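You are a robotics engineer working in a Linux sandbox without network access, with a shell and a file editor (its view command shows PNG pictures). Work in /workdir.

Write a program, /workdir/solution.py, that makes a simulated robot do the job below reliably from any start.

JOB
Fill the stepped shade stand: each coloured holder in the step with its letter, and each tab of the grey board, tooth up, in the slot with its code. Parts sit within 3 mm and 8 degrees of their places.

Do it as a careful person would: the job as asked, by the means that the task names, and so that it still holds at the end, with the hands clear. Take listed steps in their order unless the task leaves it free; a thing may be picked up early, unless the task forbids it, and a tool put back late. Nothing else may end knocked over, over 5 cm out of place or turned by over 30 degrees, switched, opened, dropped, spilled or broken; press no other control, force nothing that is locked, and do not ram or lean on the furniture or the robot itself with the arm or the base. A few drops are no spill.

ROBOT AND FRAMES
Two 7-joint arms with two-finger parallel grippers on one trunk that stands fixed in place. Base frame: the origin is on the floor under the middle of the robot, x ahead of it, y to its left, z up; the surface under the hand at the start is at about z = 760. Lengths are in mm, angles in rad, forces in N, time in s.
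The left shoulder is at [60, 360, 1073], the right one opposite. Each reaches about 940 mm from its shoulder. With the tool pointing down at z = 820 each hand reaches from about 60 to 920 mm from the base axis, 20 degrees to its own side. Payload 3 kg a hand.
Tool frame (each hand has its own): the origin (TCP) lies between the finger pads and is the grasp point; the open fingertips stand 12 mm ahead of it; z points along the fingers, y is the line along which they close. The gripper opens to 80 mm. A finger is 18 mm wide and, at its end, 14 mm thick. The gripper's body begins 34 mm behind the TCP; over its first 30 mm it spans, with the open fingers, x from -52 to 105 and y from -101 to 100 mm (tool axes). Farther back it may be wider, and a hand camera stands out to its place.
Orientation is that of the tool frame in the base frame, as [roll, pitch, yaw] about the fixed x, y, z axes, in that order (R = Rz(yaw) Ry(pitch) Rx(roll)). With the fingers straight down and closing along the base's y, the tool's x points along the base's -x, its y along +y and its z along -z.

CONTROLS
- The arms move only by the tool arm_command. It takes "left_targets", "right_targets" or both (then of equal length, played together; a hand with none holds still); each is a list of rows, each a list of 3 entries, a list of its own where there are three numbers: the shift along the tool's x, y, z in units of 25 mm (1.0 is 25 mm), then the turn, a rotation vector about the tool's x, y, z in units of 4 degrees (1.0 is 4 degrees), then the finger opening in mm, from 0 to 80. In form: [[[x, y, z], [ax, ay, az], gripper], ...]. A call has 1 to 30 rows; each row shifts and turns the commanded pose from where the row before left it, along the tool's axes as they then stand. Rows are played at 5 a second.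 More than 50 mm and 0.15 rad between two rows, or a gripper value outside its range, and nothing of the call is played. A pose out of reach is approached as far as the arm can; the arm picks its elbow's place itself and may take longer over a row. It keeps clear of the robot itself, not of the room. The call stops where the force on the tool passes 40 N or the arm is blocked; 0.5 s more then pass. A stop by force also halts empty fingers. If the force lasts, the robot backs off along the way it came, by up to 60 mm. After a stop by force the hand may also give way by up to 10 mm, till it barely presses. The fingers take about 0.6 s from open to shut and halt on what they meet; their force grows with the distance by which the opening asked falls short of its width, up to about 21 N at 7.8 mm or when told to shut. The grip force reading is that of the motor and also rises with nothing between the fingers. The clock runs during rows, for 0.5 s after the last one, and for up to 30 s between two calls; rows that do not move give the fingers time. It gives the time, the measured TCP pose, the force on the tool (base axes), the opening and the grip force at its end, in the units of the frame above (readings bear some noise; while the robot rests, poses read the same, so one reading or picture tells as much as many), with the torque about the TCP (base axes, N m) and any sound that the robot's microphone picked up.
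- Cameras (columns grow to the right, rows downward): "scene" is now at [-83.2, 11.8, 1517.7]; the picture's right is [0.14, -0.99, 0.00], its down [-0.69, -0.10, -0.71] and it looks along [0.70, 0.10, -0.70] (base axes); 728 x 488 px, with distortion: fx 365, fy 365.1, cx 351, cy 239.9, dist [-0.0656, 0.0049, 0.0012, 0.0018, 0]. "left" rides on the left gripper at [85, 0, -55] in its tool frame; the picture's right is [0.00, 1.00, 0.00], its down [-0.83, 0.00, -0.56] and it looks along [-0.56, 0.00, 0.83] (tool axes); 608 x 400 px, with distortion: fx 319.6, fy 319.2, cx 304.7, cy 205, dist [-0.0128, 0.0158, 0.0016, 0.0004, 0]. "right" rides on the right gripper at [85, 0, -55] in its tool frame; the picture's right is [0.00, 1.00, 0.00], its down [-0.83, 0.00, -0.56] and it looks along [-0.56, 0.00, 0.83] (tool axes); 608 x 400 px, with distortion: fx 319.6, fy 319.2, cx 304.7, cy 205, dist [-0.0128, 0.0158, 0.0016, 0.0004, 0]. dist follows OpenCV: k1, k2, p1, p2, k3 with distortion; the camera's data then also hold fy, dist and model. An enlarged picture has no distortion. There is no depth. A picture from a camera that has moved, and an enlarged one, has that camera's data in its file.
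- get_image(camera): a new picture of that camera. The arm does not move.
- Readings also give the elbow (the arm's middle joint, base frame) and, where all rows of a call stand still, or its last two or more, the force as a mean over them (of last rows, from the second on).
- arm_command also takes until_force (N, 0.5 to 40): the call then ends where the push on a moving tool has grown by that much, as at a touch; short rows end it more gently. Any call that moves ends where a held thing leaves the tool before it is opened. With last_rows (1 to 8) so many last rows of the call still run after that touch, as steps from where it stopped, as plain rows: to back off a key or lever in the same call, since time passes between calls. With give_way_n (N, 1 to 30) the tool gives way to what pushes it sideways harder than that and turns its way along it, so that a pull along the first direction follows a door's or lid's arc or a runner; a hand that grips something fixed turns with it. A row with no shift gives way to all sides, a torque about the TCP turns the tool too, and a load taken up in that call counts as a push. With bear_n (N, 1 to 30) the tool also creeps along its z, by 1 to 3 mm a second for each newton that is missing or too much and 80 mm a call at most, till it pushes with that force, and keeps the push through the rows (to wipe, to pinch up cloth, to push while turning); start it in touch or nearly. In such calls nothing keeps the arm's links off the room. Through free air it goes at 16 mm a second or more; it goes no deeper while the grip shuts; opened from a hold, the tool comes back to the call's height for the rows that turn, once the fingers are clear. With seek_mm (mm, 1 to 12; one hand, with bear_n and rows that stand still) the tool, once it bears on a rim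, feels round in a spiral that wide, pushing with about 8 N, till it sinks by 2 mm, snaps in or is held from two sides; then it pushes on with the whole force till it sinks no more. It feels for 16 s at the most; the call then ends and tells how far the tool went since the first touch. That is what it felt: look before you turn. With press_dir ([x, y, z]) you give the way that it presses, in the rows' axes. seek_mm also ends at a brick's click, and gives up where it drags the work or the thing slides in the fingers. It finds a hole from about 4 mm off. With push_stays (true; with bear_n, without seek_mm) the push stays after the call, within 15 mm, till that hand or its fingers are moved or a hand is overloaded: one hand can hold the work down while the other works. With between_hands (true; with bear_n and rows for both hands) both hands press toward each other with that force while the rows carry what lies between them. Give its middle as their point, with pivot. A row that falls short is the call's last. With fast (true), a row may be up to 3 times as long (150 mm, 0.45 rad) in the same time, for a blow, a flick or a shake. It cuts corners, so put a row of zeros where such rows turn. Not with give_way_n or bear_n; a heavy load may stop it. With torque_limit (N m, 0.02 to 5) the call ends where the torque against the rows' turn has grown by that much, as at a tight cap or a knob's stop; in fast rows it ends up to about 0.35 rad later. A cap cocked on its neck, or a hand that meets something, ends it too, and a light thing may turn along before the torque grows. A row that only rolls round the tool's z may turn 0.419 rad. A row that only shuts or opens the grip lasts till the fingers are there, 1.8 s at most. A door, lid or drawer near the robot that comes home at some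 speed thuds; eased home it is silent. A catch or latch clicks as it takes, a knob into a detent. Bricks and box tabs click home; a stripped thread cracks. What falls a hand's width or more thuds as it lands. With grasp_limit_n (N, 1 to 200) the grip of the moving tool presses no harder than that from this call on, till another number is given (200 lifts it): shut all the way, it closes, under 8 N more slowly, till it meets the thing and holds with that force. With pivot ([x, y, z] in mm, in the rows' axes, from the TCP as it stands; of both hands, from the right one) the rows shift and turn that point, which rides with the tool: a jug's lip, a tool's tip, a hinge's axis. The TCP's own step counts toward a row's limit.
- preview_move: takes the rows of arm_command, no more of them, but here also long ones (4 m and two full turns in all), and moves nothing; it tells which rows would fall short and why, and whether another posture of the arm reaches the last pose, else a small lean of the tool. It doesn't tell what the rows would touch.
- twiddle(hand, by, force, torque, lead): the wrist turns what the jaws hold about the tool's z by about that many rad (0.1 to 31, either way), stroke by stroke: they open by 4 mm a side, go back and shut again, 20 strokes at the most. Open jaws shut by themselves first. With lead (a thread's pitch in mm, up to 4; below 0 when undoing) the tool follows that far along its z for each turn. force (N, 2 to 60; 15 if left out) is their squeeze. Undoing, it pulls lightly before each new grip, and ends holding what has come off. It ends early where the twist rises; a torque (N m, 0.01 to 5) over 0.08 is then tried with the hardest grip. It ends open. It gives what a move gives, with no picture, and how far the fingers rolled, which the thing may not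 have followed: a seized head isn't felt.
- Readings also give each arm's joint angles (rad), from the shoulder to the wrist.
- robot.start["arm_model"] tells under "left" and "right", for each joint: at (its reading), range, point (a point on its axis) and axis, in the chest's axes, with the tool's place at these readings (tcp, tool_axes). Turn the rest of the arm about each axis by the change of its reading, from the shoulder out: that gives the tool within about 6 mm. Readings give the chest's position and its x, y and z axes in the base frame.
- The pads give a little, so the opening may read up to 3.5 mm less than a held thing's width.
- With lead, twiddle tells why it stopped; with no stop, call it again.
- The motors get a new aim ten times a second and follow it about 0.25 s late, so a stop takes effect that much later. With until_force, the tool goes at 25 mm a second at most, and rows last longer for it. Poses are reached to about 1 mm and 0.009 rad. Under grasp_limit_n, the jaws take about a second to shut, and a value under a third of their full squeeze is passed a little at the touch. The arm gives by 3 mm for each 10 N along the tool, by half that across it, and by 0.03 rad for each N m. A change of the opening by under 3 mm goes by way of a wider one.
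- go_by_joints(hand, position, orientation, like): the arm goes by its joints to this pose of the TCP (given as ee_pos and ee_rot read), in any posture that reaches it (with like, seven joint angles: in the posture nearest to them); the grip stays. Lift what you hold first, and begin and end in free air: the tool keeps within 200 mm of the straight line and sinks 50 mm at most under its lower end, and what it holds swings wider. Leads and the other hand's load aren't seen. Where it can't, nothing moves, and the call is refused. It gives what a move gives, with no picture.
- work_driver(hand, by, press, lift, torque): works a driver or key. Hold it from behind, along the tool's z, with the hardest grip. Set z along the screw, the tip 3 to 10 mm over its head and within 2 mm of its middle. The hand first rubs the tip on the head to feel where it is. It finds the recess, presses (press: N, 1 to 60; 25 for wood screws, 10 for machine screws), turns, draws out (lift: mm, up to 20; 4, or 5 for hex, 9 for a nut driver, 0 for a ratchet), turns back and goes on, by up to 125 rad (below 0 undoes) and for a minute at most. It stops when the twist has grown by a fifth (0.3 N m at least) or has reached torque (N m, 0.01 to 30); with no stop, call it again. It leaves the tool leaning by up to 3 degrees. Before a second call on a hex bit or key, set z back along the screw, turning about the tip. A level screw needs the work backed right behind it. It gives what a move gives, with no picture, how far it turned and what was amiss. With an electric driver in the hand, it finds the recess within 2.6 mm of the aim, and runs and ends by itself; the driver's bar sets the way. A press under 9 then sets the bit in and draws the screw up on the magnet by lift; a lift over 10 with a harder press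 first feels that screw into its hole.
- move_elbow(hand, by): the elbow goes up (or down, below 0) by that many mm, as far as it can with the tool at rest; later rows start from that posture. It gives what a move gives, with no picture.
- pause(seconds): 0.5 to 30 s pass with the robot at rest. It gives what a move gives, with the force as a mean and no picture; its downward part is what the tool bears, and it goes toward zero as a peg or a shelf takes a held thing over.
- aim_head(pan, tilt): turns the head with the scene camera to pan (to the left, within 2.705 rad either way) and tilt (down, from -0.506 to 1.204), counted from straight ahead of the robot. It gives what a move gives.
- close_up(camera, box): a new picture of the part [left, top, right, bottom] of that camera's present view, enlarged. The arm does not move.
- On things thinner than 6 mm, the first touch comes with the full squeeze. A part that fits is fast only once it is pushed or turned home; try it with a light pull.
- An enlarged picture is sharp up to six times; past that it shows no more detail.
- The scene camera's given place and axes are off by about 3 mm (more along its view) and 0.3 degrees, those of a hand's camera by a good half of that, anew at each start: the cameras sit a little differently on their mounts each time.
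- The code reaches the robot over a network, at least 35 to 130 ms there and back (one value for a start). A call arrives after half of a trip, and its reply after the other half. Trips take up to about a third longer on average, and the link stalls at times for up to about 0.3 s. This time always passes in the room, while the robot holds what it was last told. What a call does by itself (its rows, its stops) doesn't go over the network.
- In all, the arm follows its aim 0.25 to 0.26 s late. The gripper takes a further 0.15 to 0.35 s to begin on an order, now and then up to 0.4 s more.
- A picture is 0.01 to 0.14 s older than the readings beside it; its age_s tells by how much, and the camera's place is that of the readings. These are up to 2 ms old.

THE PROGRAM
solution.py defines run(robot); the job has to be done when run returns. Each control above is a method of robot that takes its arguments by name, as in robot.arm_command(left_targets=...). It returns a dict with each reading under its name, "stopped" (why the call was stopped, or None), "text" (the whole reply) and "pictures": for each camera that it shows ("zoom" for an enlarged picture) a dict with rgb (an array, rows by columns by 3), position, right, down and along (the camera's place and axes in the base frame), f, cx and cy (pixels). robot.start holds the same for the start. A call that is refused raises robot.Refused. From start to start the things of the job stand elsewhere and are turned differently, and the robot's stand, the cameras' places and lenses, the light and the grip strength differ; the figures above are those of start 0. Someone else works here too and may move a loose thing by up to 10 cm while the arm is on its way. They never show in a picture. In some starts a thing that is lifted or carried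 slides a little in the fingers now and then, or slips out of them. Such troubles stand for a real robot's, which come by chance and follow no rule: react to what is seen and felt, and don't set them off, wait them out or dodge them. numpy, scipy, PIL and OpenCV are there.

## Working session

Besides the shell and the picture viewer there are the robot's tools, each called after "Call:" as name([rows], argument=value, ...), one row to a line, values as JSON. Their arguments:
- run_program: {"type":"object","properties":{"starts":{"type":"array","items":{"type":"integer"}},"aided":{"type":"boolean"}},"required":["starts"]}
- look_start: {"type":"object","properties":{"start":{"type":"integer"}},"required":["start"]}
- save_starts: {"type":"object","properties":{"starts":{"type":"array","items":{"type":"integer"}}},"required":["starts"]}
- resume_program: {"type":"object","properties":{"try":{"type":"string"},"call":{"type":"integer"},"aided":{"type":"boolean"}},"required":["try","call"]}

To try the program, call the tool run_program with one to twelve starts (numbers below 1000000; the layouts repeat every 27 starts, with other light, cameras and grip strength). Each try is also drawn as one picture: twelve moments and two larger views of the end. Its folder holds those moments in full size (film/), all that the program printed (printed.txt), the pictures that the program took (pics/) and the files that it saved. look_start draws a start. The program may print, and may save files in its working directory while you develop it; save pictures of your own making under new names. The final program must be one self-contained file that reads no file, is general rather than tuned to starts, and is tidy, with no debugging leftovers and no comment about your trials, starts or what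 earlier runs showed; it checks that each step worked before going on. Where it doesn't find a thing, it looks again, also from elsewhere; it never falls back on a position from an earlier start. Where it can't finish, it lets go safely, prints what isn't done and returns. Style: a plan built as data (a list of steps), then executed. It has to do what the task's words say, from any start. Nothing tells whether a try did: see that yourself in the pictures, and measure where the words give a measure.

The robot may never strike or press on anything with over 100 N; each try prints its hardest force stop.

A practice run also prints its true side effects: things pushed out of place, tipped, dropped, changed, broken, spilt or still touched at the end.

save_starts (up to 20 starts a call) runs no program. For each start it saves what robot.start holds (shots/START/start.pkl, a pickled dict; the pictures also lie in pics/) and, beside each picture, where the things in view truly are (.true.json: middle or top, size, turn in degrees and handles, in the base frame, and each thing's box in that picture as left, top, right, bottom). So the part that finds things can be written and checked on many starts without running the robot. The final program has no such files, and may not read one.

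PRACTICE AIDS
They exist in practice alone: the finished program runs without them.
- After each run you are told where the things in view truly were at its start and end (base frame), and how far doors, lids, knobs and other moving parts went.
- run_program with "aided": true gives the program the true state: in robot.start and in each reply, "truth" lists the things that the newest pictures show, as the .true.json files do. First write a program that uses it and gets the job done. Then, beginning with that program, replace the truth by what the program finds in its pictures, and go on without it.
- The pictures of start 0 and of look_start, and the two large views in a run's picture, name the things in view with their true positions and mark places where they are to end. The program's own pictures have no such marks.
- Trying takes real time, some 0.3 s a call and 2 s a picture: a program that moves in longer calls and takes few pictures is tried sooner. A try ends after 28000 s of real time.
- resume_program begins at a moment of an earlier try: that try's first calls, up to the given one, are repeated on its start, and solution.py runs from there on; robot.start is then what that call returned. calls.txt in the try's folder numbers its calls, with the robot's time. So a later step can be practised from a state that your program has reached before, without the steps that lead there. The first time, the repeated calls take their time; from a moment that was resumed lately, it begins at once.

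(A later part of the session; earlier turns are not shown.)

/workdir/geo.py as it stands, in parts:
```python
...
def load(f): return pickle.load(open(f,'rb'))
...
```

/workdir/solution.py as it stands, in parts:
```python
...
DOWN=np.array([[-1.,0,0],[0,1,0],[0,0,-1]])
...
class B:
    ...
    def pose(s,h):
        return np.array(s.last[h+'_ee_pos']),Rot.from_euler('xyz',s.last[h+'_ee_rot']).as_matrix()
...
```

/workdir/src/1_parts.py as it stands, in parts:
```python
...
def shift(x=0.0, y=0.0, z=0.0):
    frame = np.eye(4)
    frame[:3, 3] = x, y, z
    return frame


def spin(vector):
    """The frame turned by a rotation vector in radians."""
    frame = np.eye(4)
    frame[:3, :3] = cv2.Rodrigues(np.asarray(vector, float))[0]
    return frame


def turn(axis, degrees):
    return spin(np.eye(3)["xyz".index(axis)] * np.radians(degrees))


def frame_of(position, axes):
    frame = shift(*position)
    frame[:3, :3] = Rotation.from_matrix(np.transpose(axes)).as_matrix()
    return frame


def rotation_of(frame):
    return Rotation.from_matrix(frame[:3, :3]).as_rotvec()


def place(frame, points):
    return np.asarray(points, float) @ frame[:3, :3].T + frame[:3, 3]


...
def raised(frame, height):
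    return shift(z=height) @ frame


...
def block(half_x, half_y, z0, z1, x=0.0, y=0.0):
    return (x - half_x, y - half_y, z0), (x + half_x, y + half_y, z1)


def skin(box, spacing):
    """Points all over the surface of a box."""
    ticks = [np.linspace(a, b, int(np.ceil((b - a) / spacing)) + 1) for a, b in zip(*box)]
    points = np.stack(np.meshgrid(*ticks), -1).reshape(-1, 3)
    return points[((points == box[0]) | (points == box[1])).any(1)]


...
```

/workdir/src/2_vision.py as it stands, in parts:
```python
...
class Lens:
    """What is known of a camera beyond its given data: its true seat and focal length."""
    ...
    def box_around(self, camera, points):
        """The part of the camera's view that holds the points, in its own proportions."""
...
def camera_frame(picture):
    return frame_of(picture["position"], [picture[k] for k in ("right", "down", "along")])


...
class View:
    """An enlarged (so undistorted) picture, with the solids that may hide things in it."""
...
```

```bash
cd /workdir; cat > src/3_arms.py <<'E'
# ---------------------------------------------------------------------------- the arms

SIDES = {"left": 1, "right": -1}
CAMERA_MOUNT = frame_of((85, 0, -55), [(0, 1, 0), (-0.829, 0, -0.559), (-0.559, 0, 0.829)])
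FINGER_TIP = 12.0
HAND_BOXES = np.array([block(22, 101, -42, -34), block(32, 101, -100, -42), block(12, 18, -75, -35, -42),
                       block(19, 16, -78, -36, 89), block(22, 16, -95, -52, 52)], float)
FINGER_BOXES = np.array([((-9, 0, -6), (9, 14.5, FINGER_TIP)), ((-10, 3, -12), (10, 19, -6)),
                         ((-10, 6, -18), (10, 23, -12)), ((-11, 6, -34), (11, 27.5, -18))], float)
HAND_SKIN = np.vstack([skin(box, 6.0) for box in HAND_BOXES])
FINGER_SKIN = np.vstack([skin(box, 3.0) for box in FINGER_BOXES])
UNDERSIDE = np.array([(np.cos(a) * np.sin(b), np.sin(a) * np.sin(b), -np.cos(b))
                      for b, count in ((0, 1), (0.4, 7), (0.8, 12), (1.2, 16), (1.57, 16))
                      for a in np.arange(count) * 2 * np.pi / count])
ROW_LIMIT = 30
STRAIGHTEST_ELBOW = 0.68


def both_fingers(points, opening):
    moved = points + (0, opening / 2, 0)
    return np.concatenate([moved, moved * (1, -1, 1)])


def gripper_boxes(opening):
    return np.concatenate([HAND_BOXES, np.sort(both_fingers(FINGER_BOXES, opening), axis=1)])


def place_all(frames, points):
    """The points placed by each of the frames."""
    return points @ frames[:, :3, :3].transpose(0, 2, 1) + frames[:, None, :3, 3]


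class Kinematics:
    """An arm's joints and bulk. Postures keep the third joint at zero, so the elbow is up."""

    def __init__(self, start, side):
        model = start["arm_model"][side]
        chest = frame_of(start["chest position"], start["chest axes"])
        self.rest, self.limits = np.array(model["at"]), np.array(model["range"])
        self.limits = self.limits + (0.12, -0.12)
        self.limits[3, 0], self.limits[5, 0] = STRAIGHTEST_ELBOW, 0.25
        self.pivots, self.axes = place(chest, model["point"]), model["axis"] @ chest[:3, :3].T
        self.axes /= norm(self.axes, axis=1, keepdims=True)
        self.tool = chest @ frame_of(model["tcp"], model["tool_axes"])
        self.twists = np.zeros((7, 4, 4))
        self.twists[:, :3, :3] = np.cross(np.eye(3), self.axes[:, None])
        self.twists[:, :3, 3] = np.cross(self.pivots, self.axes)
        wrist = self.pivots[4]
        back = self.axes[4] * np.sign(self.axes[4] @ (self.pivots[3] - wrist))
        inward = -SIDES[side] * self.axes[5]
        self.forearm = np.array([np.r_[wrist + a * back + b * inward, radius] for a, b, radius in (
            (0, 0, 56), (0, 75, 56), (70, 75, 48), (140, 45, 52), (210, 10, 58), (280, 0, 60), (350, 0, 62))])
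        self.wrist = np.array([(0, 0, -150, 70), (0, 0, -207, 56), (0, 0, -235, 50)], float)

    def links(self, postures):
        """For each joint, how the link behind it has moved from the rest posture."""
        angles = (postures - self.rest).T[..., None, None]
        twists = self.twists[:, None]
        turns = np.eye(4) + np.sin(angles) * twists + (1 - np.cos(angles)) * (twists @ twists)
        return np.array(list(itertools.accumulate(turns, np.matmul)))

    def tools(self, postures):
        return self.links(postures)[-1] @ self.tool

    def solve(self, goals):
        """A posture for each tool frame, and whether it really gets there."""
        postures = np.tile((0.0, 0.5, 0.0, 1.6, 0.0, 1.1, 0.0), (len(goals), 1))
        postures[:, 0] = np.arctan2(*(goals[:, :2, 3] - self.pivots[0, :2]).T[::-1]) * self.axes[0, 2]
        left_over = inv(self.tools(postures)) @ goals
        postures[:, 6] = (self.axes[6] @ self.tool[:3, 2]) * np.arctan2(
            left_over[:, 1, 0] - left_over[:, 0, 1], left_over[:, 0, 0] + left_over[:, 1, 1])
        for _ in range(16):
            links = self.links(postures)
            tools = links[-1] @ self.tool
            axes = np.einsum("jnab,jb->nja", links[..., :3, :3], self.axes)
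            pivots = np.einsum("jnab,jb->nja", links[..., :3, :], np.c_[self.pivots, np.ones(7)])
            effect = np.dstack([np.cross(axes, tools[:, None, :3, 3] - pivots) / 300, axes])
            effect[:, 2] = 0
            error = np.c_[(goals - tools)[:, :3, 3] / 300,
                          np.cross(tools[:, :3, :3], goals[:, :3, :3], axis=1).sum(2) / 2]
            step = np.linalg.solve(effect @ effect.transpose(0, 2, 1) + 1e-3 * np.eye(7),
                                   effect @ error[..., None])[..., 0]
            postures += step / np.maximum(1, abs(step).max(1, keepdims=True) / 0.4)
        middle = self.limits.mean(1)
        postures = (postures - middle + np.pi) % (2 * np.pi) - np.pi + middle
        within = ((postures > self.limits[:, 0]) & (postures < self.limits[:, 1])).all(1)
        return postures, within & (abs(self.tools(postures) - goals)[:, :3].max((1, 2)) < 0.1)

    def underside(self, postures):
        """Points on the lower surface of forearm and wrist."""
        links = self.links(postures)
        balls = [place_all(frames, spheres[:, :3])[:, :, None] + spheres[:, 3:, None] * UNDERSIDE
                 for frames, spheres in ((links[4], self.forearm), (links[-1] @ self.tool, self.wrist))]
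        return np.concatenate(balls, 1).reshape(len(postures), -1, 3)


class Arm:
    """One arm with its gripper and camera."""

    def __init__(self, robot, side):
        self.robot, self.side = robot, side
        self.model = Kinematics(robot.start, side)
        self.lens = Lens(robot.start["pictures"][side])
        self.read(robot.start)
        self.aim, self.opening = self.pose, 80.0

    def read(self, reply):
        self.pose = shift(*reply[self.side + "_ee_pos"])
        self.pose[:3, :3] = Rotation.from_euler("xyz", reply[self.side + "_ee_rot"]).as_matrix()
        self.posture = np.array(reply[self.side + "_joint angles"])
        self.width = reply[self.side + "_gripper_width"]
        self.force = np.array(reply[self.side + "_force"])

    def rows_through(self, goals, pace):
        """Rows that lead straight from goal to goal, each with the frame that it ends in."""
        at = self.aim
        for goal in goals:
            distance, angle = gap(at, goal)
            count = int(max(distance / pace, angle / 7.5)) + 1
            stride, twist = (goal - at)[:3, 3] / count, rotation_of(inv(at) @ goal) / count
            for _ in range(count):
                row = [(stride @ at[:3, :3] / 25).tolist(), (np.degrees(twist) / 4).tolist(), self.opening]
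                at = shift(*stride) @ at @ spin(twist)
                yield row, at

    def play(self, goals, pace=35.0, wait=0, **options):
        """Moves through the goals and then waits some rows; gives why it stopped early, if it did."""
        steps = list(self.rows_through(list(goals) + [goals[-1]] * wait, pace))
        for first in range(0, len(steps), ROW_LIMIT):
            rows, ends = zip(*steps[first:first + ROW_LIMIT])
            reply = self.robot.arm_command(**{self.side + "_targets": list(rows)}, **options)
            self.read(reply)
            self.aim = self.pose if reply["stopped"] else ends[-1]
            if reply["stopped"]:
                return reply["stopped"]
        return None


E
cat > dev.py <<'E'


# ---- development wrapper
import pickle as _pk, time as _tm
class _Spy:
    def __init__(s, robot):
        s._r = robot; s.Refused = robot.Refused; s.start = dict(robot.start); s.n = 0; s.t = s.start.get('t'); s.truth = s.start.get('truth')
        if 'arm_model' not in s.start or 'left' not in s.start.get('pictures', {}):
            base = _pk.loads(_BASE)
            for k in base:
                if k == 'pictures' or k not in s.start: s.start[k] = base[k]
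        s.f = open('log.pkl', 'wb'); s._keep('start', {}, s.start)
    def _keep(s, name, kw, r):
        r = dict(r)
        if r.get('pictures'):
            r['pictures'] = {k: dict(p, rgb=cv2.imencode('.png', p['rgb'])[1]) for k, p in r['pictures'].items()}
        _pk.dump((name, kw, r), s.f); s.f.flush()
    def __getattr__(s, name):
        def call(**kw):
            s.n += 1
            try:
                r = getattr(s._r, name)(**kw)
            except s.Refused as e:
                s._keep(name, kw, {'refused': str(e)}); raise
            s._keep(name, kw, r); s.t = r.get('t', s.t); s.reply = r
            return r
        return call
_run = run
_DEV = None
def note(*a):
    line = ' '.join(str(np.round(x, 2)) if isinstance(x, (np.ndarray, float, np.floating)) else str(x) for x in a)
    with open('notes.txt', 'a') as f: f.write(f'[{_DEV.n} t{_DEV.t}] {line}\n')
def run(robot):
    global _DEV
    _DEV = _Spy(robot)
    t = _tm.process_time(); w = _tm.time()
    try:
        _run(_DEV)
    finally:
        note('END cpu', _tm.process_time() - t, 'wall', _tm.time() - w)
E
cat > build.py <<'E'
import sys,glob,re,pickle,numpy as np
mode=sys.argv[1]
parts=sorted(glob.glob('src/[0-9]*.py'))
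text=''.join(open(p).read() for p in parts)
for extra in sys.argv[2:]: text+='\n\n'+open(extra).read()
if mode=='dev':
    st=pickle.load(open('shots/0/start.pkl','rb'))
    base={k:st[k] for k in ('arm_model','chest position','chest axes')}
    text+='\n_BASE=%r\n'%pickle.dumps(base)+open('dev.py').read()
else:
    text=''.join(l for l in text.splitlines(True) if not re.match(r'\s*note\(',l)).rstrip()+'\n'
open('solution.py','w').write(text)
print(len(text.splitlines()),'lines')
E
mkdir -p exp; cat > exp/e1.py <<'E'
def run(robot):
    arms={s:Arm(robot,s) for s in SIDES}
    for s,a in arms.items():
        a.play([shift(380,450*SIDES[s],1050)@turn('z',-45*SIDES[s])@DOWN])
    robot.close_up(camera='scene',box=[0,0,728,488])
    a=arms['left']
    def rep(tag):
        e=inv(a.aim)@a.pose
        q,ok=a.model.solve(a.aim[None])
        note(tag,(a.pose-a.aim)[:3,3],np.degrees(rotation_of(e)),a.posture,'ik',q[0],ok)
    R=turn('z',-90)@DOWN
    for P in [(600,200,930),(700,100,900),(650,250,900),(740,50,900),(620,120,900)]:
        a.play([shift(*P)@R]);rep('fast')
        for i in range(3):
            a.play([a.aim],wait=1);rep(' hold')
        for i in range(5):
            a.play([raised(a.aim,-3)],pace=3,until_force=4);rep(' down')
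        for d in [(.5,0),(.5,0),(0,.5),(0,.5),(-1,-1)]:
            a.play([shift(*d)@a.aim]);rep(' nudge%s'%(d,))
    note(a.play([shift(930,120,900)@R]));rep('far');note(robot.reply['text'])
    note(a.play([shift(-100,0,0)@a.aim]));rep('back');note(robot.reply['text'])
E
python3 build.py dev exp/e1.py; python3 - <<'E'
import pickle,time
exec(open('/workdir/solution.py').read())
st=pickle.load(open('/workdir/shots/0/start.pkl','rb'))
for s in SIDES:
    k=Kinematics(st,s)
    g=np.array([shift(x,y*SIDES[s],802)@turn('z',yaw)@turn('y',l)@DOWN for x in (500,650,800) for y in (-100,100,300) for yaw in (-90,0,90,180) for l in (-30,0,30,60)])
    t=time.time();q,ok=k.solve(g);print(time.time()-t,ok.mean(),k.underside(q).shape,len(HAND_SKIN),len(FINGER_SKIN))
    print(k.solve(k.tool[None]),k.rest)
    print(ok.reshape(9,16).astype(int))
E
```

```text
840 lines
0.05141758918762207 0.6041666666666666 (144, 520, 3) 3144 792
(array([[-6.21579426e-02, -6.05600815e-02,  0.00000000e+00,
         2.20261015e+00, -6.91373061e-05,  9.99719962e-01,
        -6.22050411e-02]]), array([ True])) [-6.07400e-02 -6.05600e-02 -1.40000e-03  2.20261e+00 -1.70000e-04
  9.99720e-01 -6.21300e-02]
[[1 1 1 0 1 1 1 0 0 0 1 1 1 1 1 1]
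 [1 1 1 1 0 1 1 1 0 0 1 1 1 1 0 1]
 [1 1 1 1 0 1 1 1 0 1 1 1 1 1 0 0]
 [1 1 0 0 1 1 0 0 0 0 1 1 0 1 1 1]
 [1 1 1 1 0 1 1 0 0 0 1 1 1 1 0 1]
 [1 1 1 1 0 1 1 0 0 1 1 1 1 1 0 0]
 [0 0 0 0 0 0 0 0 0 0 0 0 0 0 0 1]
 [1 1 0 0 1 1 0 0 0 1 1 1 0 1 1 1]
 [1 1 1 1 0 1 0 0 0 1 1 1 0 1 0 0]]
0.05180978775024414 0.6041666666666666 (144, 520, 3) 3144 792
(array([[ 5.15891549e-01,  4.25387681e-01,  0.00000000e+00,
         1.41763524e+00, -1.08474087e-04,  1.29828117e+00,
         5.16024666e-01]]), array([ True])) [ 0.4674   0.42603  0.06161  1.41756 -0.02653  1.29852  0.53075]
[[0 0 1 1 1 1 1 0 1 1 1 0 1 1 1 1]
 [0 0 1 1 0 1 1 1 1 1 1 1 1 1 0 1]
 [0 1 1 1 0 1 1 1 1 1 1 1 1 1 0 0]
 [0 0 1 1 1 1 0 0 1 1 0 0 0 1 1 1]
 [0 0 1 1 0 1 1 0 1 1 1 1 1 1 0 1]
 [0 1 1 1 0 1 1 0 1 1 1 1 1 1 0 0]
 [0 0 0 0 0 0 0 0 0 0 0 0 0 0 0 1]
 [0 1 1 1 1 1 0 0 1 1 0 0 0 1 1 1]
 [0 1 1 1 0 1 0 0 1 1 1 1 0 1 0 0]]
```

Call:
run_program(starts=[0])

```text
start 0: the program crashed; ended at 9 s after 4 calls; force stops 0; side effects: none; picture: runs/009_start0/film.png
truly, at the start (base frame, mm): sample tab middle [648.0, 252.0, 794.0], turned -90.0 degrees; sample tab middle [700.0, 286.0, 794.0], turned -90.0 degrees; sample tab middle [648.0, 2.0, 794.0], turned -90.0 degrees; sample tab middle [700.0, -32.0, 794.0], turned -90.0 degrees; tab holder middle [636.0, -125.0, 772.0], turned -14.0 degrees; sample tab middle [648.0, -66.0, 794.0], turned -90.0 degrees; sample tab middle [700.0, 218.0, 794.0], turned -90.0 degrees; sample tab middle [700.0, -66.0, 794.0], turned -90.0 degrees; sample tab middle [648.0, 286.0, 794.0], turned -90.0 degrees; tab holder middle [560.0, 320.0, 777.0], turned 135.0 degrees; sample tab middle [700.0, 2.0, 794.0], turned -90.0 degrees; sample tab middle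 [648.0, -32.0, 794.0], turned -90.0 degrees; sample tab middle [648.0, 218.0, 794.0], turned -90.0 degrees; sample tab middle [700.0, 252.0, 794.0], turned -90.0 degrees; tab holder middle [565.0, 110.0, 778.0], turned -90.0 degrees; pink flask lid middle [688.0, -243.0, 975.0], turned -90.0 degrees
truly, at the end (base frame, mm): sample tab middle [648.0, 252.0, 794.0], turned -90.0 degrees; sample tab middle [700.0, 286.0, 794.0], turned -90.0 degrees; sample tab middle [648.0, 2.0, 794.0], turned -90.0 degrees; sample tab middle [700.0, -32.0, 794.0], turned -90.0 degrees; tab holder middle [636.0, -125.0, 772.0], turned -14.0 degrees; sample tab middle [648.0, -66.0, 794.0], turned -90.0 degrees; sample tab middle [700.0, 218.0, 794.0], turned -90.0 degrees; sample tab middle [700.0, -66.0, 794.0], turned -90.0 degrees; sample tab middle [648.0, 286.0, 794.0], turned -90.0 degrees; tab holder middle [560.0, 320.0, 777.0], turned 135.0 degrees; sample tab middle [700.0, 2.0, 794.0], turned -90.0 degrees; sample tab middle [648.0, -32.0, 794.0], turned -90.0 degrees; sample tab middle [648.0, 218.0, 794.0], turned -90.0 degrees; sample tab middle [700.0, 252.0, 794.0], turned -90.0 degrees; tab holder middle [565.0, 110.0, 778.0], turned -90.0 degrees; shade board middle [640.0, 110.0, 769.0], turned -90.0 degrees
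Traceback (most recent call last):
numpy._core._exceptions._UFuncOutputCastingError: Cannot cast ufunc 'multiply' output from dtype('float64') to dtype('bool') with casting rule 'same_kind'

During handling of the above exception, another exception occurred:

Traceback (most recent call last):
  File "solution.py", line 838, in run
    _run(_DEV)
    ~~~~^^^^^^
  File "solution.py", line 790, in run
    a.play([shift(*P)@R]);rep('fast')
                          ~~~^^^^^^^^
  File "solution.py", line 787, in rep
    note(tag,(a.pose-a.aim)[:3,3],np.degrees(rotation_of(e)),a.posture,'ik',q[0],ok)
    ~~~~^^^^^^^^^^^^^^^^^^^^^^^^^^^^^^^^^^^^^^^^^^^^^^^^^^^^^^^^^^^^^^^^^^^^^^^^^^^^
  File "solution.py", line 831, in note
    line = ' '.join(str(np.round(x, 2)) if isinstance(x, (np.ndarray, float, np.floating)) else str(x) for x in a)
  File "solution.py", line 831, in <genexpr>
    line = ' '.join(str(np.round(x, 2)) if isinstance(x, (np.ndarray, float, np.floating)) else str(x) for x in a)
                        ~~~~~~~~^^^^^^
numpy._core._exceptions._UFuncOutputCastingError: Cannot cast ufunc 'multiply' output from dtype('float64') to dtype('bool') with casting rule 'same_kind'
```

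```bash
cd /workdir; python3 - <<'E'
s=open('dev.py').read()
s=s.replace("str(np.round(x, 2)) if isinstance(x, (np.ndarray, float, np.floating)) else","str(np.round(np.asarray(x, float), 2).tolist()) if isinstance(x, (np.ndarray, float, np.floating)) else")
open('dev.py','w').write(s)
E
python3 build.py dev exp/e1.py
```

```text
840 lines
```

Call:
run_program(starts=[0])

```text
start 0: the program ran to its end; ended at 80 s after 75 calls; force stops 0; side effects: none; picture: runs/010_start0/film.png
truly, at the start (base frame, mm): sample tab middle [648.0, 252.0, 794.0], turned -90.0 degrees; sample tab middle [700.0, 286.0, 794.0], turned -90.0 degrees; sample tab middle [648.0, 2.0, 794.0], turned -90.0 degrees; sample tab middle [700.0, -32.0, 794.0], turned -90.0 degrees; tab holder middle [636.0, -125.0, 772.0], turned -14.0 degrees; sample tab middle [648.0, -66.0, 794.0], turned -90.0 degrees; sample tab middle [700.0, 218.0, 794.0], turned -90.0 degrees; sample tab middle [700.0, -66.0, 794.0], turned -90.0 degrees; sample tab middle [648.0, 286.0, 794.0], turned -90.0 degrees; tab holder middle [560.0, 320.0, 777.0], turned 135.0 degrees; sample tab middle [700.0, 2.0, 794.0], turned -90.0 degrees; sample tab middle [648.0, -32.0, 794.0], turned -90.0 degrees; sample tab middle [648.0, 218.0, 794.0], turned -90.0 degrees; sample tab middle [700.0, 252.0, 794.0], turned -90.0 degrees; tab holder middle [565.0, 110.0, 778.0], turned -90.0 degrees; pink flask lid middle [688.0, -243.0, 975.0], turned -90.0 degrees
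truly, at the end (base frame, mm): sample tab middle [648.0, 252.0, 794.0], turned -90.0 degrees; sample tab middle [700.0, 286.0, 794.0], turned -90.0 degrees; sample tab middle [648.0, 2.0, 794.0], turned -90.0 degrees; sample tab middle [700.0, -32.0, 794.0], turned -90.0 degrees; tab holder middle [636.0, -125.0, 772.0], turned -14.0 degrees; sample tab middle [648.0, -66.0, 794.0], turned -90.0 degrees; sample tab middle [700.0, 218.0, 794.0], turned -90.0 degrees; sample tab middle [700.0, -66.0, 794.0], turned -90.0 degrees; sample tab middle [648.0, 286.0, 794.0], turned -90.0 degrees; tab holder middle [560.0, 320.0, 777.0], turned 135.0 degrees; sample tab middle [700.0, 2.0, 794.0], turned -90.0 degrees; sample tab middle [648.0, -32.0, 794.0], turned -90.0 degrees; sample tab middle [648.0, 218.0, 794.0], turned -90.0 degrees; sample tab middle [700.0, 252.0, 794.0], turned -90.0 degrees; tab holder middle [565.0, 110.0, 778.0], turned -90.0 degrees; shade stand middle [672.0, 110.0, 785.0], turned -90.0 degrees
truly, parts that move: powder jar lid turns from 0 (shut) to 170 (open) degrees: 128 at the start, 128 to 128 on the way, 128 at the end
```

```bash
cd /workdir; d=$(ls -d runs/* | tail -1); echo $d; sed -e 's/ ik .*//' $d/notes.txt | cut -c1-900 | sed -e '/down\|nudge\|hold/s/\] \[[^]]*\]$/]/'
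```

```text
runs/010_start0
[4 t9.3] fast [1.4, 1.1, -0.8] [-0.02, -0.0, 0.22] [0.29, 0.24, 0.0, 2.15, -0.0, 0.75, -1.29]
[5 t11.0]  hold [1.2, 0.5, -1.9] [-0.02, 0.11, 0.22]
[6 t11.9]  hold [1.3, 0.6, -1.8] [-0.02, 0.11, 0.22]
[7 t12.9]  hold [1.3, 0.6, -1.9] [-0.02, 0.11, 0.22]
[8 t13.9]  down [0.1, 0.4, -0.5] [-0.02, 0.11, 0.22]
[9 t14.8]  down [-0.0, 0.1, 0.0] [0.09, 0.11, 0.22]
[10 t15.8]  down [0.7, 0.4, -0.2] [-0.02, 0.11, 0.22]
[11 t16.8]  down [0.8, 0.2, 0.2] [-0.02, 0.11, 0.22]
[12 t17.7]  down [0.7, 0.0, -0.7] [-0.02, 0.11, 0.22]
[13 t18.5]  nudge(0.5, 0) [0.2, 0.0, -0.6] [-0.02, 0.11, 0.22]
[14 t19.3]  nudge(0.5, 0) [-0.3, 0.0, -0.6] [-0.02, 0.11, 0.22]
[15 t20.0]  nudge(0, 0.5) [0.1, 0.1, 0.2] [0.09, 0.11, 0.22]
[16 t20.8]  nudge(0, 0.5) [0.2, -0.5, 0.3] [-0.02, 0.11, 0.22]
[17 t21.5]  nudge(-1, -1) [0.3, 0.5, 0.1] [-0.02, 0.11, 0.22]
[18 t23.9] fast [0.9, 0.5, -1.6] [-0.02, 0.11, 0.22] [0.36, 0.63, 0.03, 1.62, -0.03, 0.9, -1.18]
[19 t24.8]  hold [0.9, 0.5, -1.5] [-0.02, 0.11, 0.22]
[20 t25.8]  hold [0.9, 0.5, -1.6] [-0.02, 0.11, 0.22]
[21 t26.7]  hold [0.9, 0.5, -1.6] [-0.02, 0.11, 0.22]
[22 t27.8]  down [0.9, 0.8, -0.4] [-0.02, 0.11, 0.22]
[23 t28.9]  down [0.6, 1.2, 0.0] [-0.02, 0.11, 0.22]
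[24 t30.6]  down [0.9, 0.3, 0.0] [-0.02, 0.11, 0.22]
[25 t31.6]  down [0.1, 0.4, 0.1] [-0.02, 0.11, 0.22]
[26 t32.6]  down [0.3, 0.2, -0.2] [-0.02, 0.11, 0.22]
[27 t33.3]  nudge(0.5, 0) [0.8, 0.5, 0.0] [-0.02, 0.11, 0.22]
[28 t34.1]  nudge(0.5, 0) [0.2, 0.6, -0.1] [-0.02, 0.11, 0.22]
[29 t34.9]  nudge(0, 0.5) [0.2, 1.3, 0.0] [-0.02, 0.11, 0.22]
[30 t35.6]  nudge(0, 0.5) [0.2, 0.7, 0.1] [-0.02, 0.11, 0.22]
[31 t36.4]  nudge(-1, -1) [0.2, 0.0, 0.0] [-0.02, 0.11, 0.22]
[32 t37.9] fast [-1.2, -0.4, 0.8] [-0.02, -0.11, 0.33] [0.17, 0.37, 0.01, 2.03, -0.0, 0.74, -1.39]
[33 t38.9]  hold [-1.1, -0.2, 1.0] [-0.02, 0.11, 0.22]
[34 t39.9]  hold [-1.2, -0.3, 0.9] [-0.02, 0.11, 0.22]
[35 t40.9]  hold [-1.1, -0.3, 1.0] [-0.02, 0.11, 0.22]
[36 t41.8]  down [-0.0, -0.2, 1.1] [-0.02, 0.11, 0.22]
[37 t42.8]  down [0.2, -0.3, 0.3] [-0.02, 0.11, 0.22]
[38 t43.8]  down [0.2, 0.0, -0.2] [-0.02, 0.11, 0.22]
[39 t44.7]  down [-0.0, -0.1, -0.8] [0.09, 0.11, 0.22]
[40 t45.7]  down [1.0, 0.0, -0.3] [-0.02, 0.11, 0.22]
[41 t46.4]  nudge(0.5, 0) [0.4, 0.2, -0.4] [-0.02, 0.11, 0.22]
[42 t47.2]  nudge(0.5, 0) [-0.1, 0.2, -0.3] [-0.02, 0.11, 0.22]
[43 t48.0]  nudge(0, 0.5) [0.4, 0.3, -0.2] [0.09, 0.11, 0.22]
[44 t48.7]  nudge(0, 0.5) [0.4, -0.4, -0.1] [-0.02, 0.11, 0.22]
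[45 t49.5]  nudge(-1, -1) [0.6, -0.5, -0.4] [-0.02, 0.11, 0.22]
[46 t51.4] fast [1.6, -0.3, -2.2] [0.21, 0.17, 0.22] [0.4, 0.83, 0.04, 1.27, -0.04, 1.05, -1.13]
[47 t52.4]  hold [1.3, -0.4, -1.8] [-0.03, 0.11, 0.22]
[48 t53.4]  hold [1.3, -0.4, -1.7] [-0.03, 0.11, 0.22]
[49 t54.5]  hold [1.3, -0.4, -1.7] [-0.03, 0.11, 0.22]
[50 t55.4]  down [1.2, -0.4, -0.7] [-0.03, 0.11, 0.22]
[51 t56.4]  down [1.1, 0.6, -0.8] [-0.03, 0.11, 0.22]
[52 t57.4]  down [1.4, -0.2, -0.3] [-0.03, 0.11, 0.22]
[53 t58.3]  down [1.1, 0.3, -0.5] [-0.03, 0.11, 0.22]
[54 t59.3]  down [1.0, 0.2, -0.9] [-0.03, 0.11, 0.22]
[55 t60.0]  nudge(0.5, 0) [0.6, 0.2, -0.6] [-0.03, 0.11, 0.22]
[56 t60.8]  nudge(0.5, 0) [0.1, 0.2, -0.6] [-0.03, 0.11, 0.22]
[57 t61.6]  nudge(0, 0.5) [-0.1, 0.7, -0.7] [-0.03, -0.0, 0.22]
[58 t62.3]  nudge(0, 0.5) [-0.2, 0.2, -0.7] [-0.03, 0.11, 0.22]
[59 t63.1]  nudge(-1, -1) [0.8, 1.2, -0.8] [-0.03, 0.11, 0.22]
[60 t64.6] fast [0.1, 0.6, -1.8] [-0.09, -0.0, 0.22] [0.35, 0.4, 0.05, 1.99, -0.03, 0.74, -1.15]
[61 t65.6]  hold [0.2, 0.4, -1.8] [-0.03, 0.11, 0.22]
[62 t66.5]  hold [0.2, 0.4, -1.9] [-0.03, 0.11, 0.22]
[63 t67.5]  hold [0.2, 0.4, -1.8] [-0.03, 0.11, 0.22]
[64 t68.5]  down [-0.1, 0.4, -1.5] [0.09, 0.11, 0.22]
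[65 t69.4]  down [0.0, 0.1, -0.5] [-0.03, 0.11, 0.22]
[66 t70.4]  down [0.6, 0.2, -0.9] [-0.03, 0.11, 0.22]
[67 t71.3]  down [0.5, 0.0, -0.3] [-0.03, 0.11, 0.22]
[68 t72.3]  down [0.7, -0.2, 0.0] [-0.03, 0.11, 0.22]
[69 t73.1]  nudge(0.5, 0) [1.1, 0.3, -0.9] [-0.03, 0.11, 0.22]
[70 t73.8]  nudge(0.5, 0) [0.6, 0.2, 0.2] [-0.03, 0.11, 0.22]
[71 t74.6]  nudge(0, 0.5) [0.6, -0.4, 0.0] [-0.03, 0.11, 0.22]
[72 t75.3]  nudge(0, 0.5) [0.6, -0.9, 0.0] [-0.03, 0.11, 0.22]
[73 t76.1]  nudge(-1, -1) [0.8, 0.0, -0.1] [-0.03, 0.11, 0.22]
[74 t78.3] None
[74 t78.3] far [-99.8, 0.3, -6.5] [-0.03, -0.0, 0.22] [0.3, 1.27, 0.0, 0.48, -0.0, 1.4, -1.27]
[74 t78.3] t: 78.3
left_ee_pos: [830.2, 120.3, 893.5]
left_ee_rot: [3.141, 0.0, 1.567]
left_force: [-0.5, 0.9, -0.3]
left_moment: [-0.01, 0.02, -0.02]
left_gripper_width: 79.7
left_grip_force: 0.1
left_joint angles: [0.3, 1.272, 0.005, 0.476, -0.005, 1.395, -1.272]
left_elbow: [370.9, 263.0, 1087.1]
left hand out of reach, approached as far as the arm can: row 7 (row 7: the arm is stretched; short by 33.0 mm and 0.0 rad)
right_ee_pos: [380.0, -449.4, 1050.0]
right_ee_rot: [3.14, 0.005, -2.358]
right_force: [0.2, 0.5, 0.8]
right_moment: [0.01, 0.03, 0.01]
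right_gripper_width: 80.0
right_grip_force: 0.0
right_joint angles: [0.094, -0.71, -0.354, 2.744, -0.253, 1.089, -0.845]
right_elbow: [-84.9, -401.7, 1365.1]
left joints allow a turn about the tool's z of: [2.443, -3.316]
chest position: [-0.0, 0.1, 1072.9]
chest axes: [[1.0, 0.0, -0.0001], [0.0, 1.0, 0.0], [0.0001, 0.0, 1.0]]
head pan, tilt: [0.145, 0.778]
[75 t79.8] None
[75 t79.8] back [-101.6, -1.5, -7.9] [-0.21, 0.11, 0.16] [0.33, 0.69, 0.02, 1.52, -0.02, 0.92, -1.22]
[75 t79.8] t: 79.8
left_ee_pos: [728.4, 118.5, 892.1]
left_ee_rot: [3.138, -0.002, 1.568]
left_force: [0.0, 0.5, 0.3]
left_moment: [-0.01, 0.03, -0.03]
left_gripper_width: 79.7
left_grip_force: 0.1
left_joint angles: [0.332, 0.693, 0.021, 1.522, -0.019, 0.925, -1.216]
left_elbow: [309.7, 273.1, 1258.0]
right_ee_pos: [380.1, -449.3, 1049.9]
right_ee_rot: [3.14, 0.005, -2.356]
right_force: [0.7, -0.7, -0.5]
right_moment: [-0.01, 0.01, -0.01]
right_gripper_width: 80.0
right_grip_force: 0.1
right_joint angles: [0.094, -0.71, -0.354, 2.744, -0.253, 1.089, -0.845]
right_elbow: [-84.9, -401.7, 1365.1]
left joints allow a turn about the tool's z of: [2.793, -3.665]
chest position: [0.1, 0.1, 1072.9]
chest axes: [[1.0, 0.0001, -0.0002], [-0.0001, 1.0, 0.0], [0.0002, 0.0, 1.0]]
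head pan, tilt: [0.145, 0.778]
[75 t79.8] END cpu 0.96 wall 104.85
```

```bash
cd /workdir; python3 - <<'E'
s=open('src/3_arms.py').read()
s=s.replace('''            self.aim = self.pose if reply["stopped"] else ends[-1]
            if reply["stopped"]:
                return reply["stopped"]
        return None
''','''            distance, angle = gap(self.pose, ends[-1])
            stopped = reply["stopped"] or ("the arm fell short" if distance > 7 or angle > 3 else None)
            self.aim = self.pose if stopped else ends[-1]
            if stopped:
                return stopped
        return None

    def look(self, points=None):
        """A picture from the hand's camera, enlarged around the points if any are given."""
        box = [0, 0, *self.lens.size.tolist()]
        if points is not None:
            box = self.lens.box_around(self.pose @ CAMERA_MOUNT, points)
        picture = self.robot.close_up(camera=self.side, box=box)["pictures"]["zoom"]
        return View(picture, self.lens, [(self.pose, gripper_boxes(self.width)[len(HAND_BOXES):])])
''')
s=s.replace('''class Kinematics:''','''def viewpoint(target, distance, yaw, tilt):
    """The tool frame from which the hand's camera looks at the target."""
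    tool = turn("z", yaw) @ turn("y", tilt) @ DOWN
    return shift(*target - place(tool @ CAMERA_MOUNT, (0, 0, distance))) @ tool


class Kinematics:''')
open('src/3_arms.py','w').write(s)
E
cat > exp/e2.py <<'E'
def run(robot):
    arms={s:Arm(robot,s) for s in SIDES}
    tabs=np.array([t['centre'] for t in robot.start['truth'] if t['name']=='sample tab']);c=(tabs.min(0)+tabs.max(0))/2-[34,0,28]
    c[2]=766
    note('board',c)
    def park(s): return shift(360,450*SIDES[s],940)@turn('z',-45*SIDES[s])@DOWN
    for s,a in arms.items():
        p=park(s).copy();p[2,3]=a.pose[2,3]
        note(a.play([p,park(s)],pace=48))
    robot.close_up(camera='scene',box=[0,0,728,488])
    lens=Lens(robot.start['pictures']['scene']);cam=camera_frame(robot.start['pictures']['scene'])
    robot.close_up(camera='scene',box=lens.box_around(cam,place(shift(*c),BOARD.corners*1.3)))
    for s,a in arms.items():
        k=SIDES[s]
        def cam_at(x,y,z,yaw,tilt): return viewpoint(c+(x,k*y,z),0,k*yaw,tilt)
        a.play([raised(a.aim,100)],pace=48)
        for args in [(-230,520,330,-30,0),(-230,300,330,0,0),(-120,120,330,15,10),(70,170,340,-90,45),(130,30,330,-150,35)]:
            g=cam_at(*args)
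            note(args,g[:3,3],a.model.solve(g[None])[1],a.play([g],pace=48,wait=1),a.posture)
            a.look()
        S=c+(32,0,22)
        for yaw,tilt in [(-170,30),(-110,0),(-80,30),(-10,0)]:
            g=viewpoint(S,240,k*yaw,tilt)
            ok=a.model.solve(g[None])[1][0]
            if ok: 
                r=a.play([g],pace=48,wait=1);a.look(place(shift(*c),[(x,y,20) for x in (-30,95) for y in (-120,120)]))
            note(yaw,tilt,g[:3,3],ok,r,a.posture)
        g=viewpoint(c+(34,k*142,30),220,0,-10)
        note(g[:3,3],a.play([g],pace=48,wait=1));a.look(place(shift(*c),[(x,k*y,z) for x in (0,68) for y in (98,186) for z in (0,57)]))
        a.play([shift(-200,0,30)@g,park(s)],pace=48)
E
python3 build.py dev exp/e2.py
```

```text
865 lines
```

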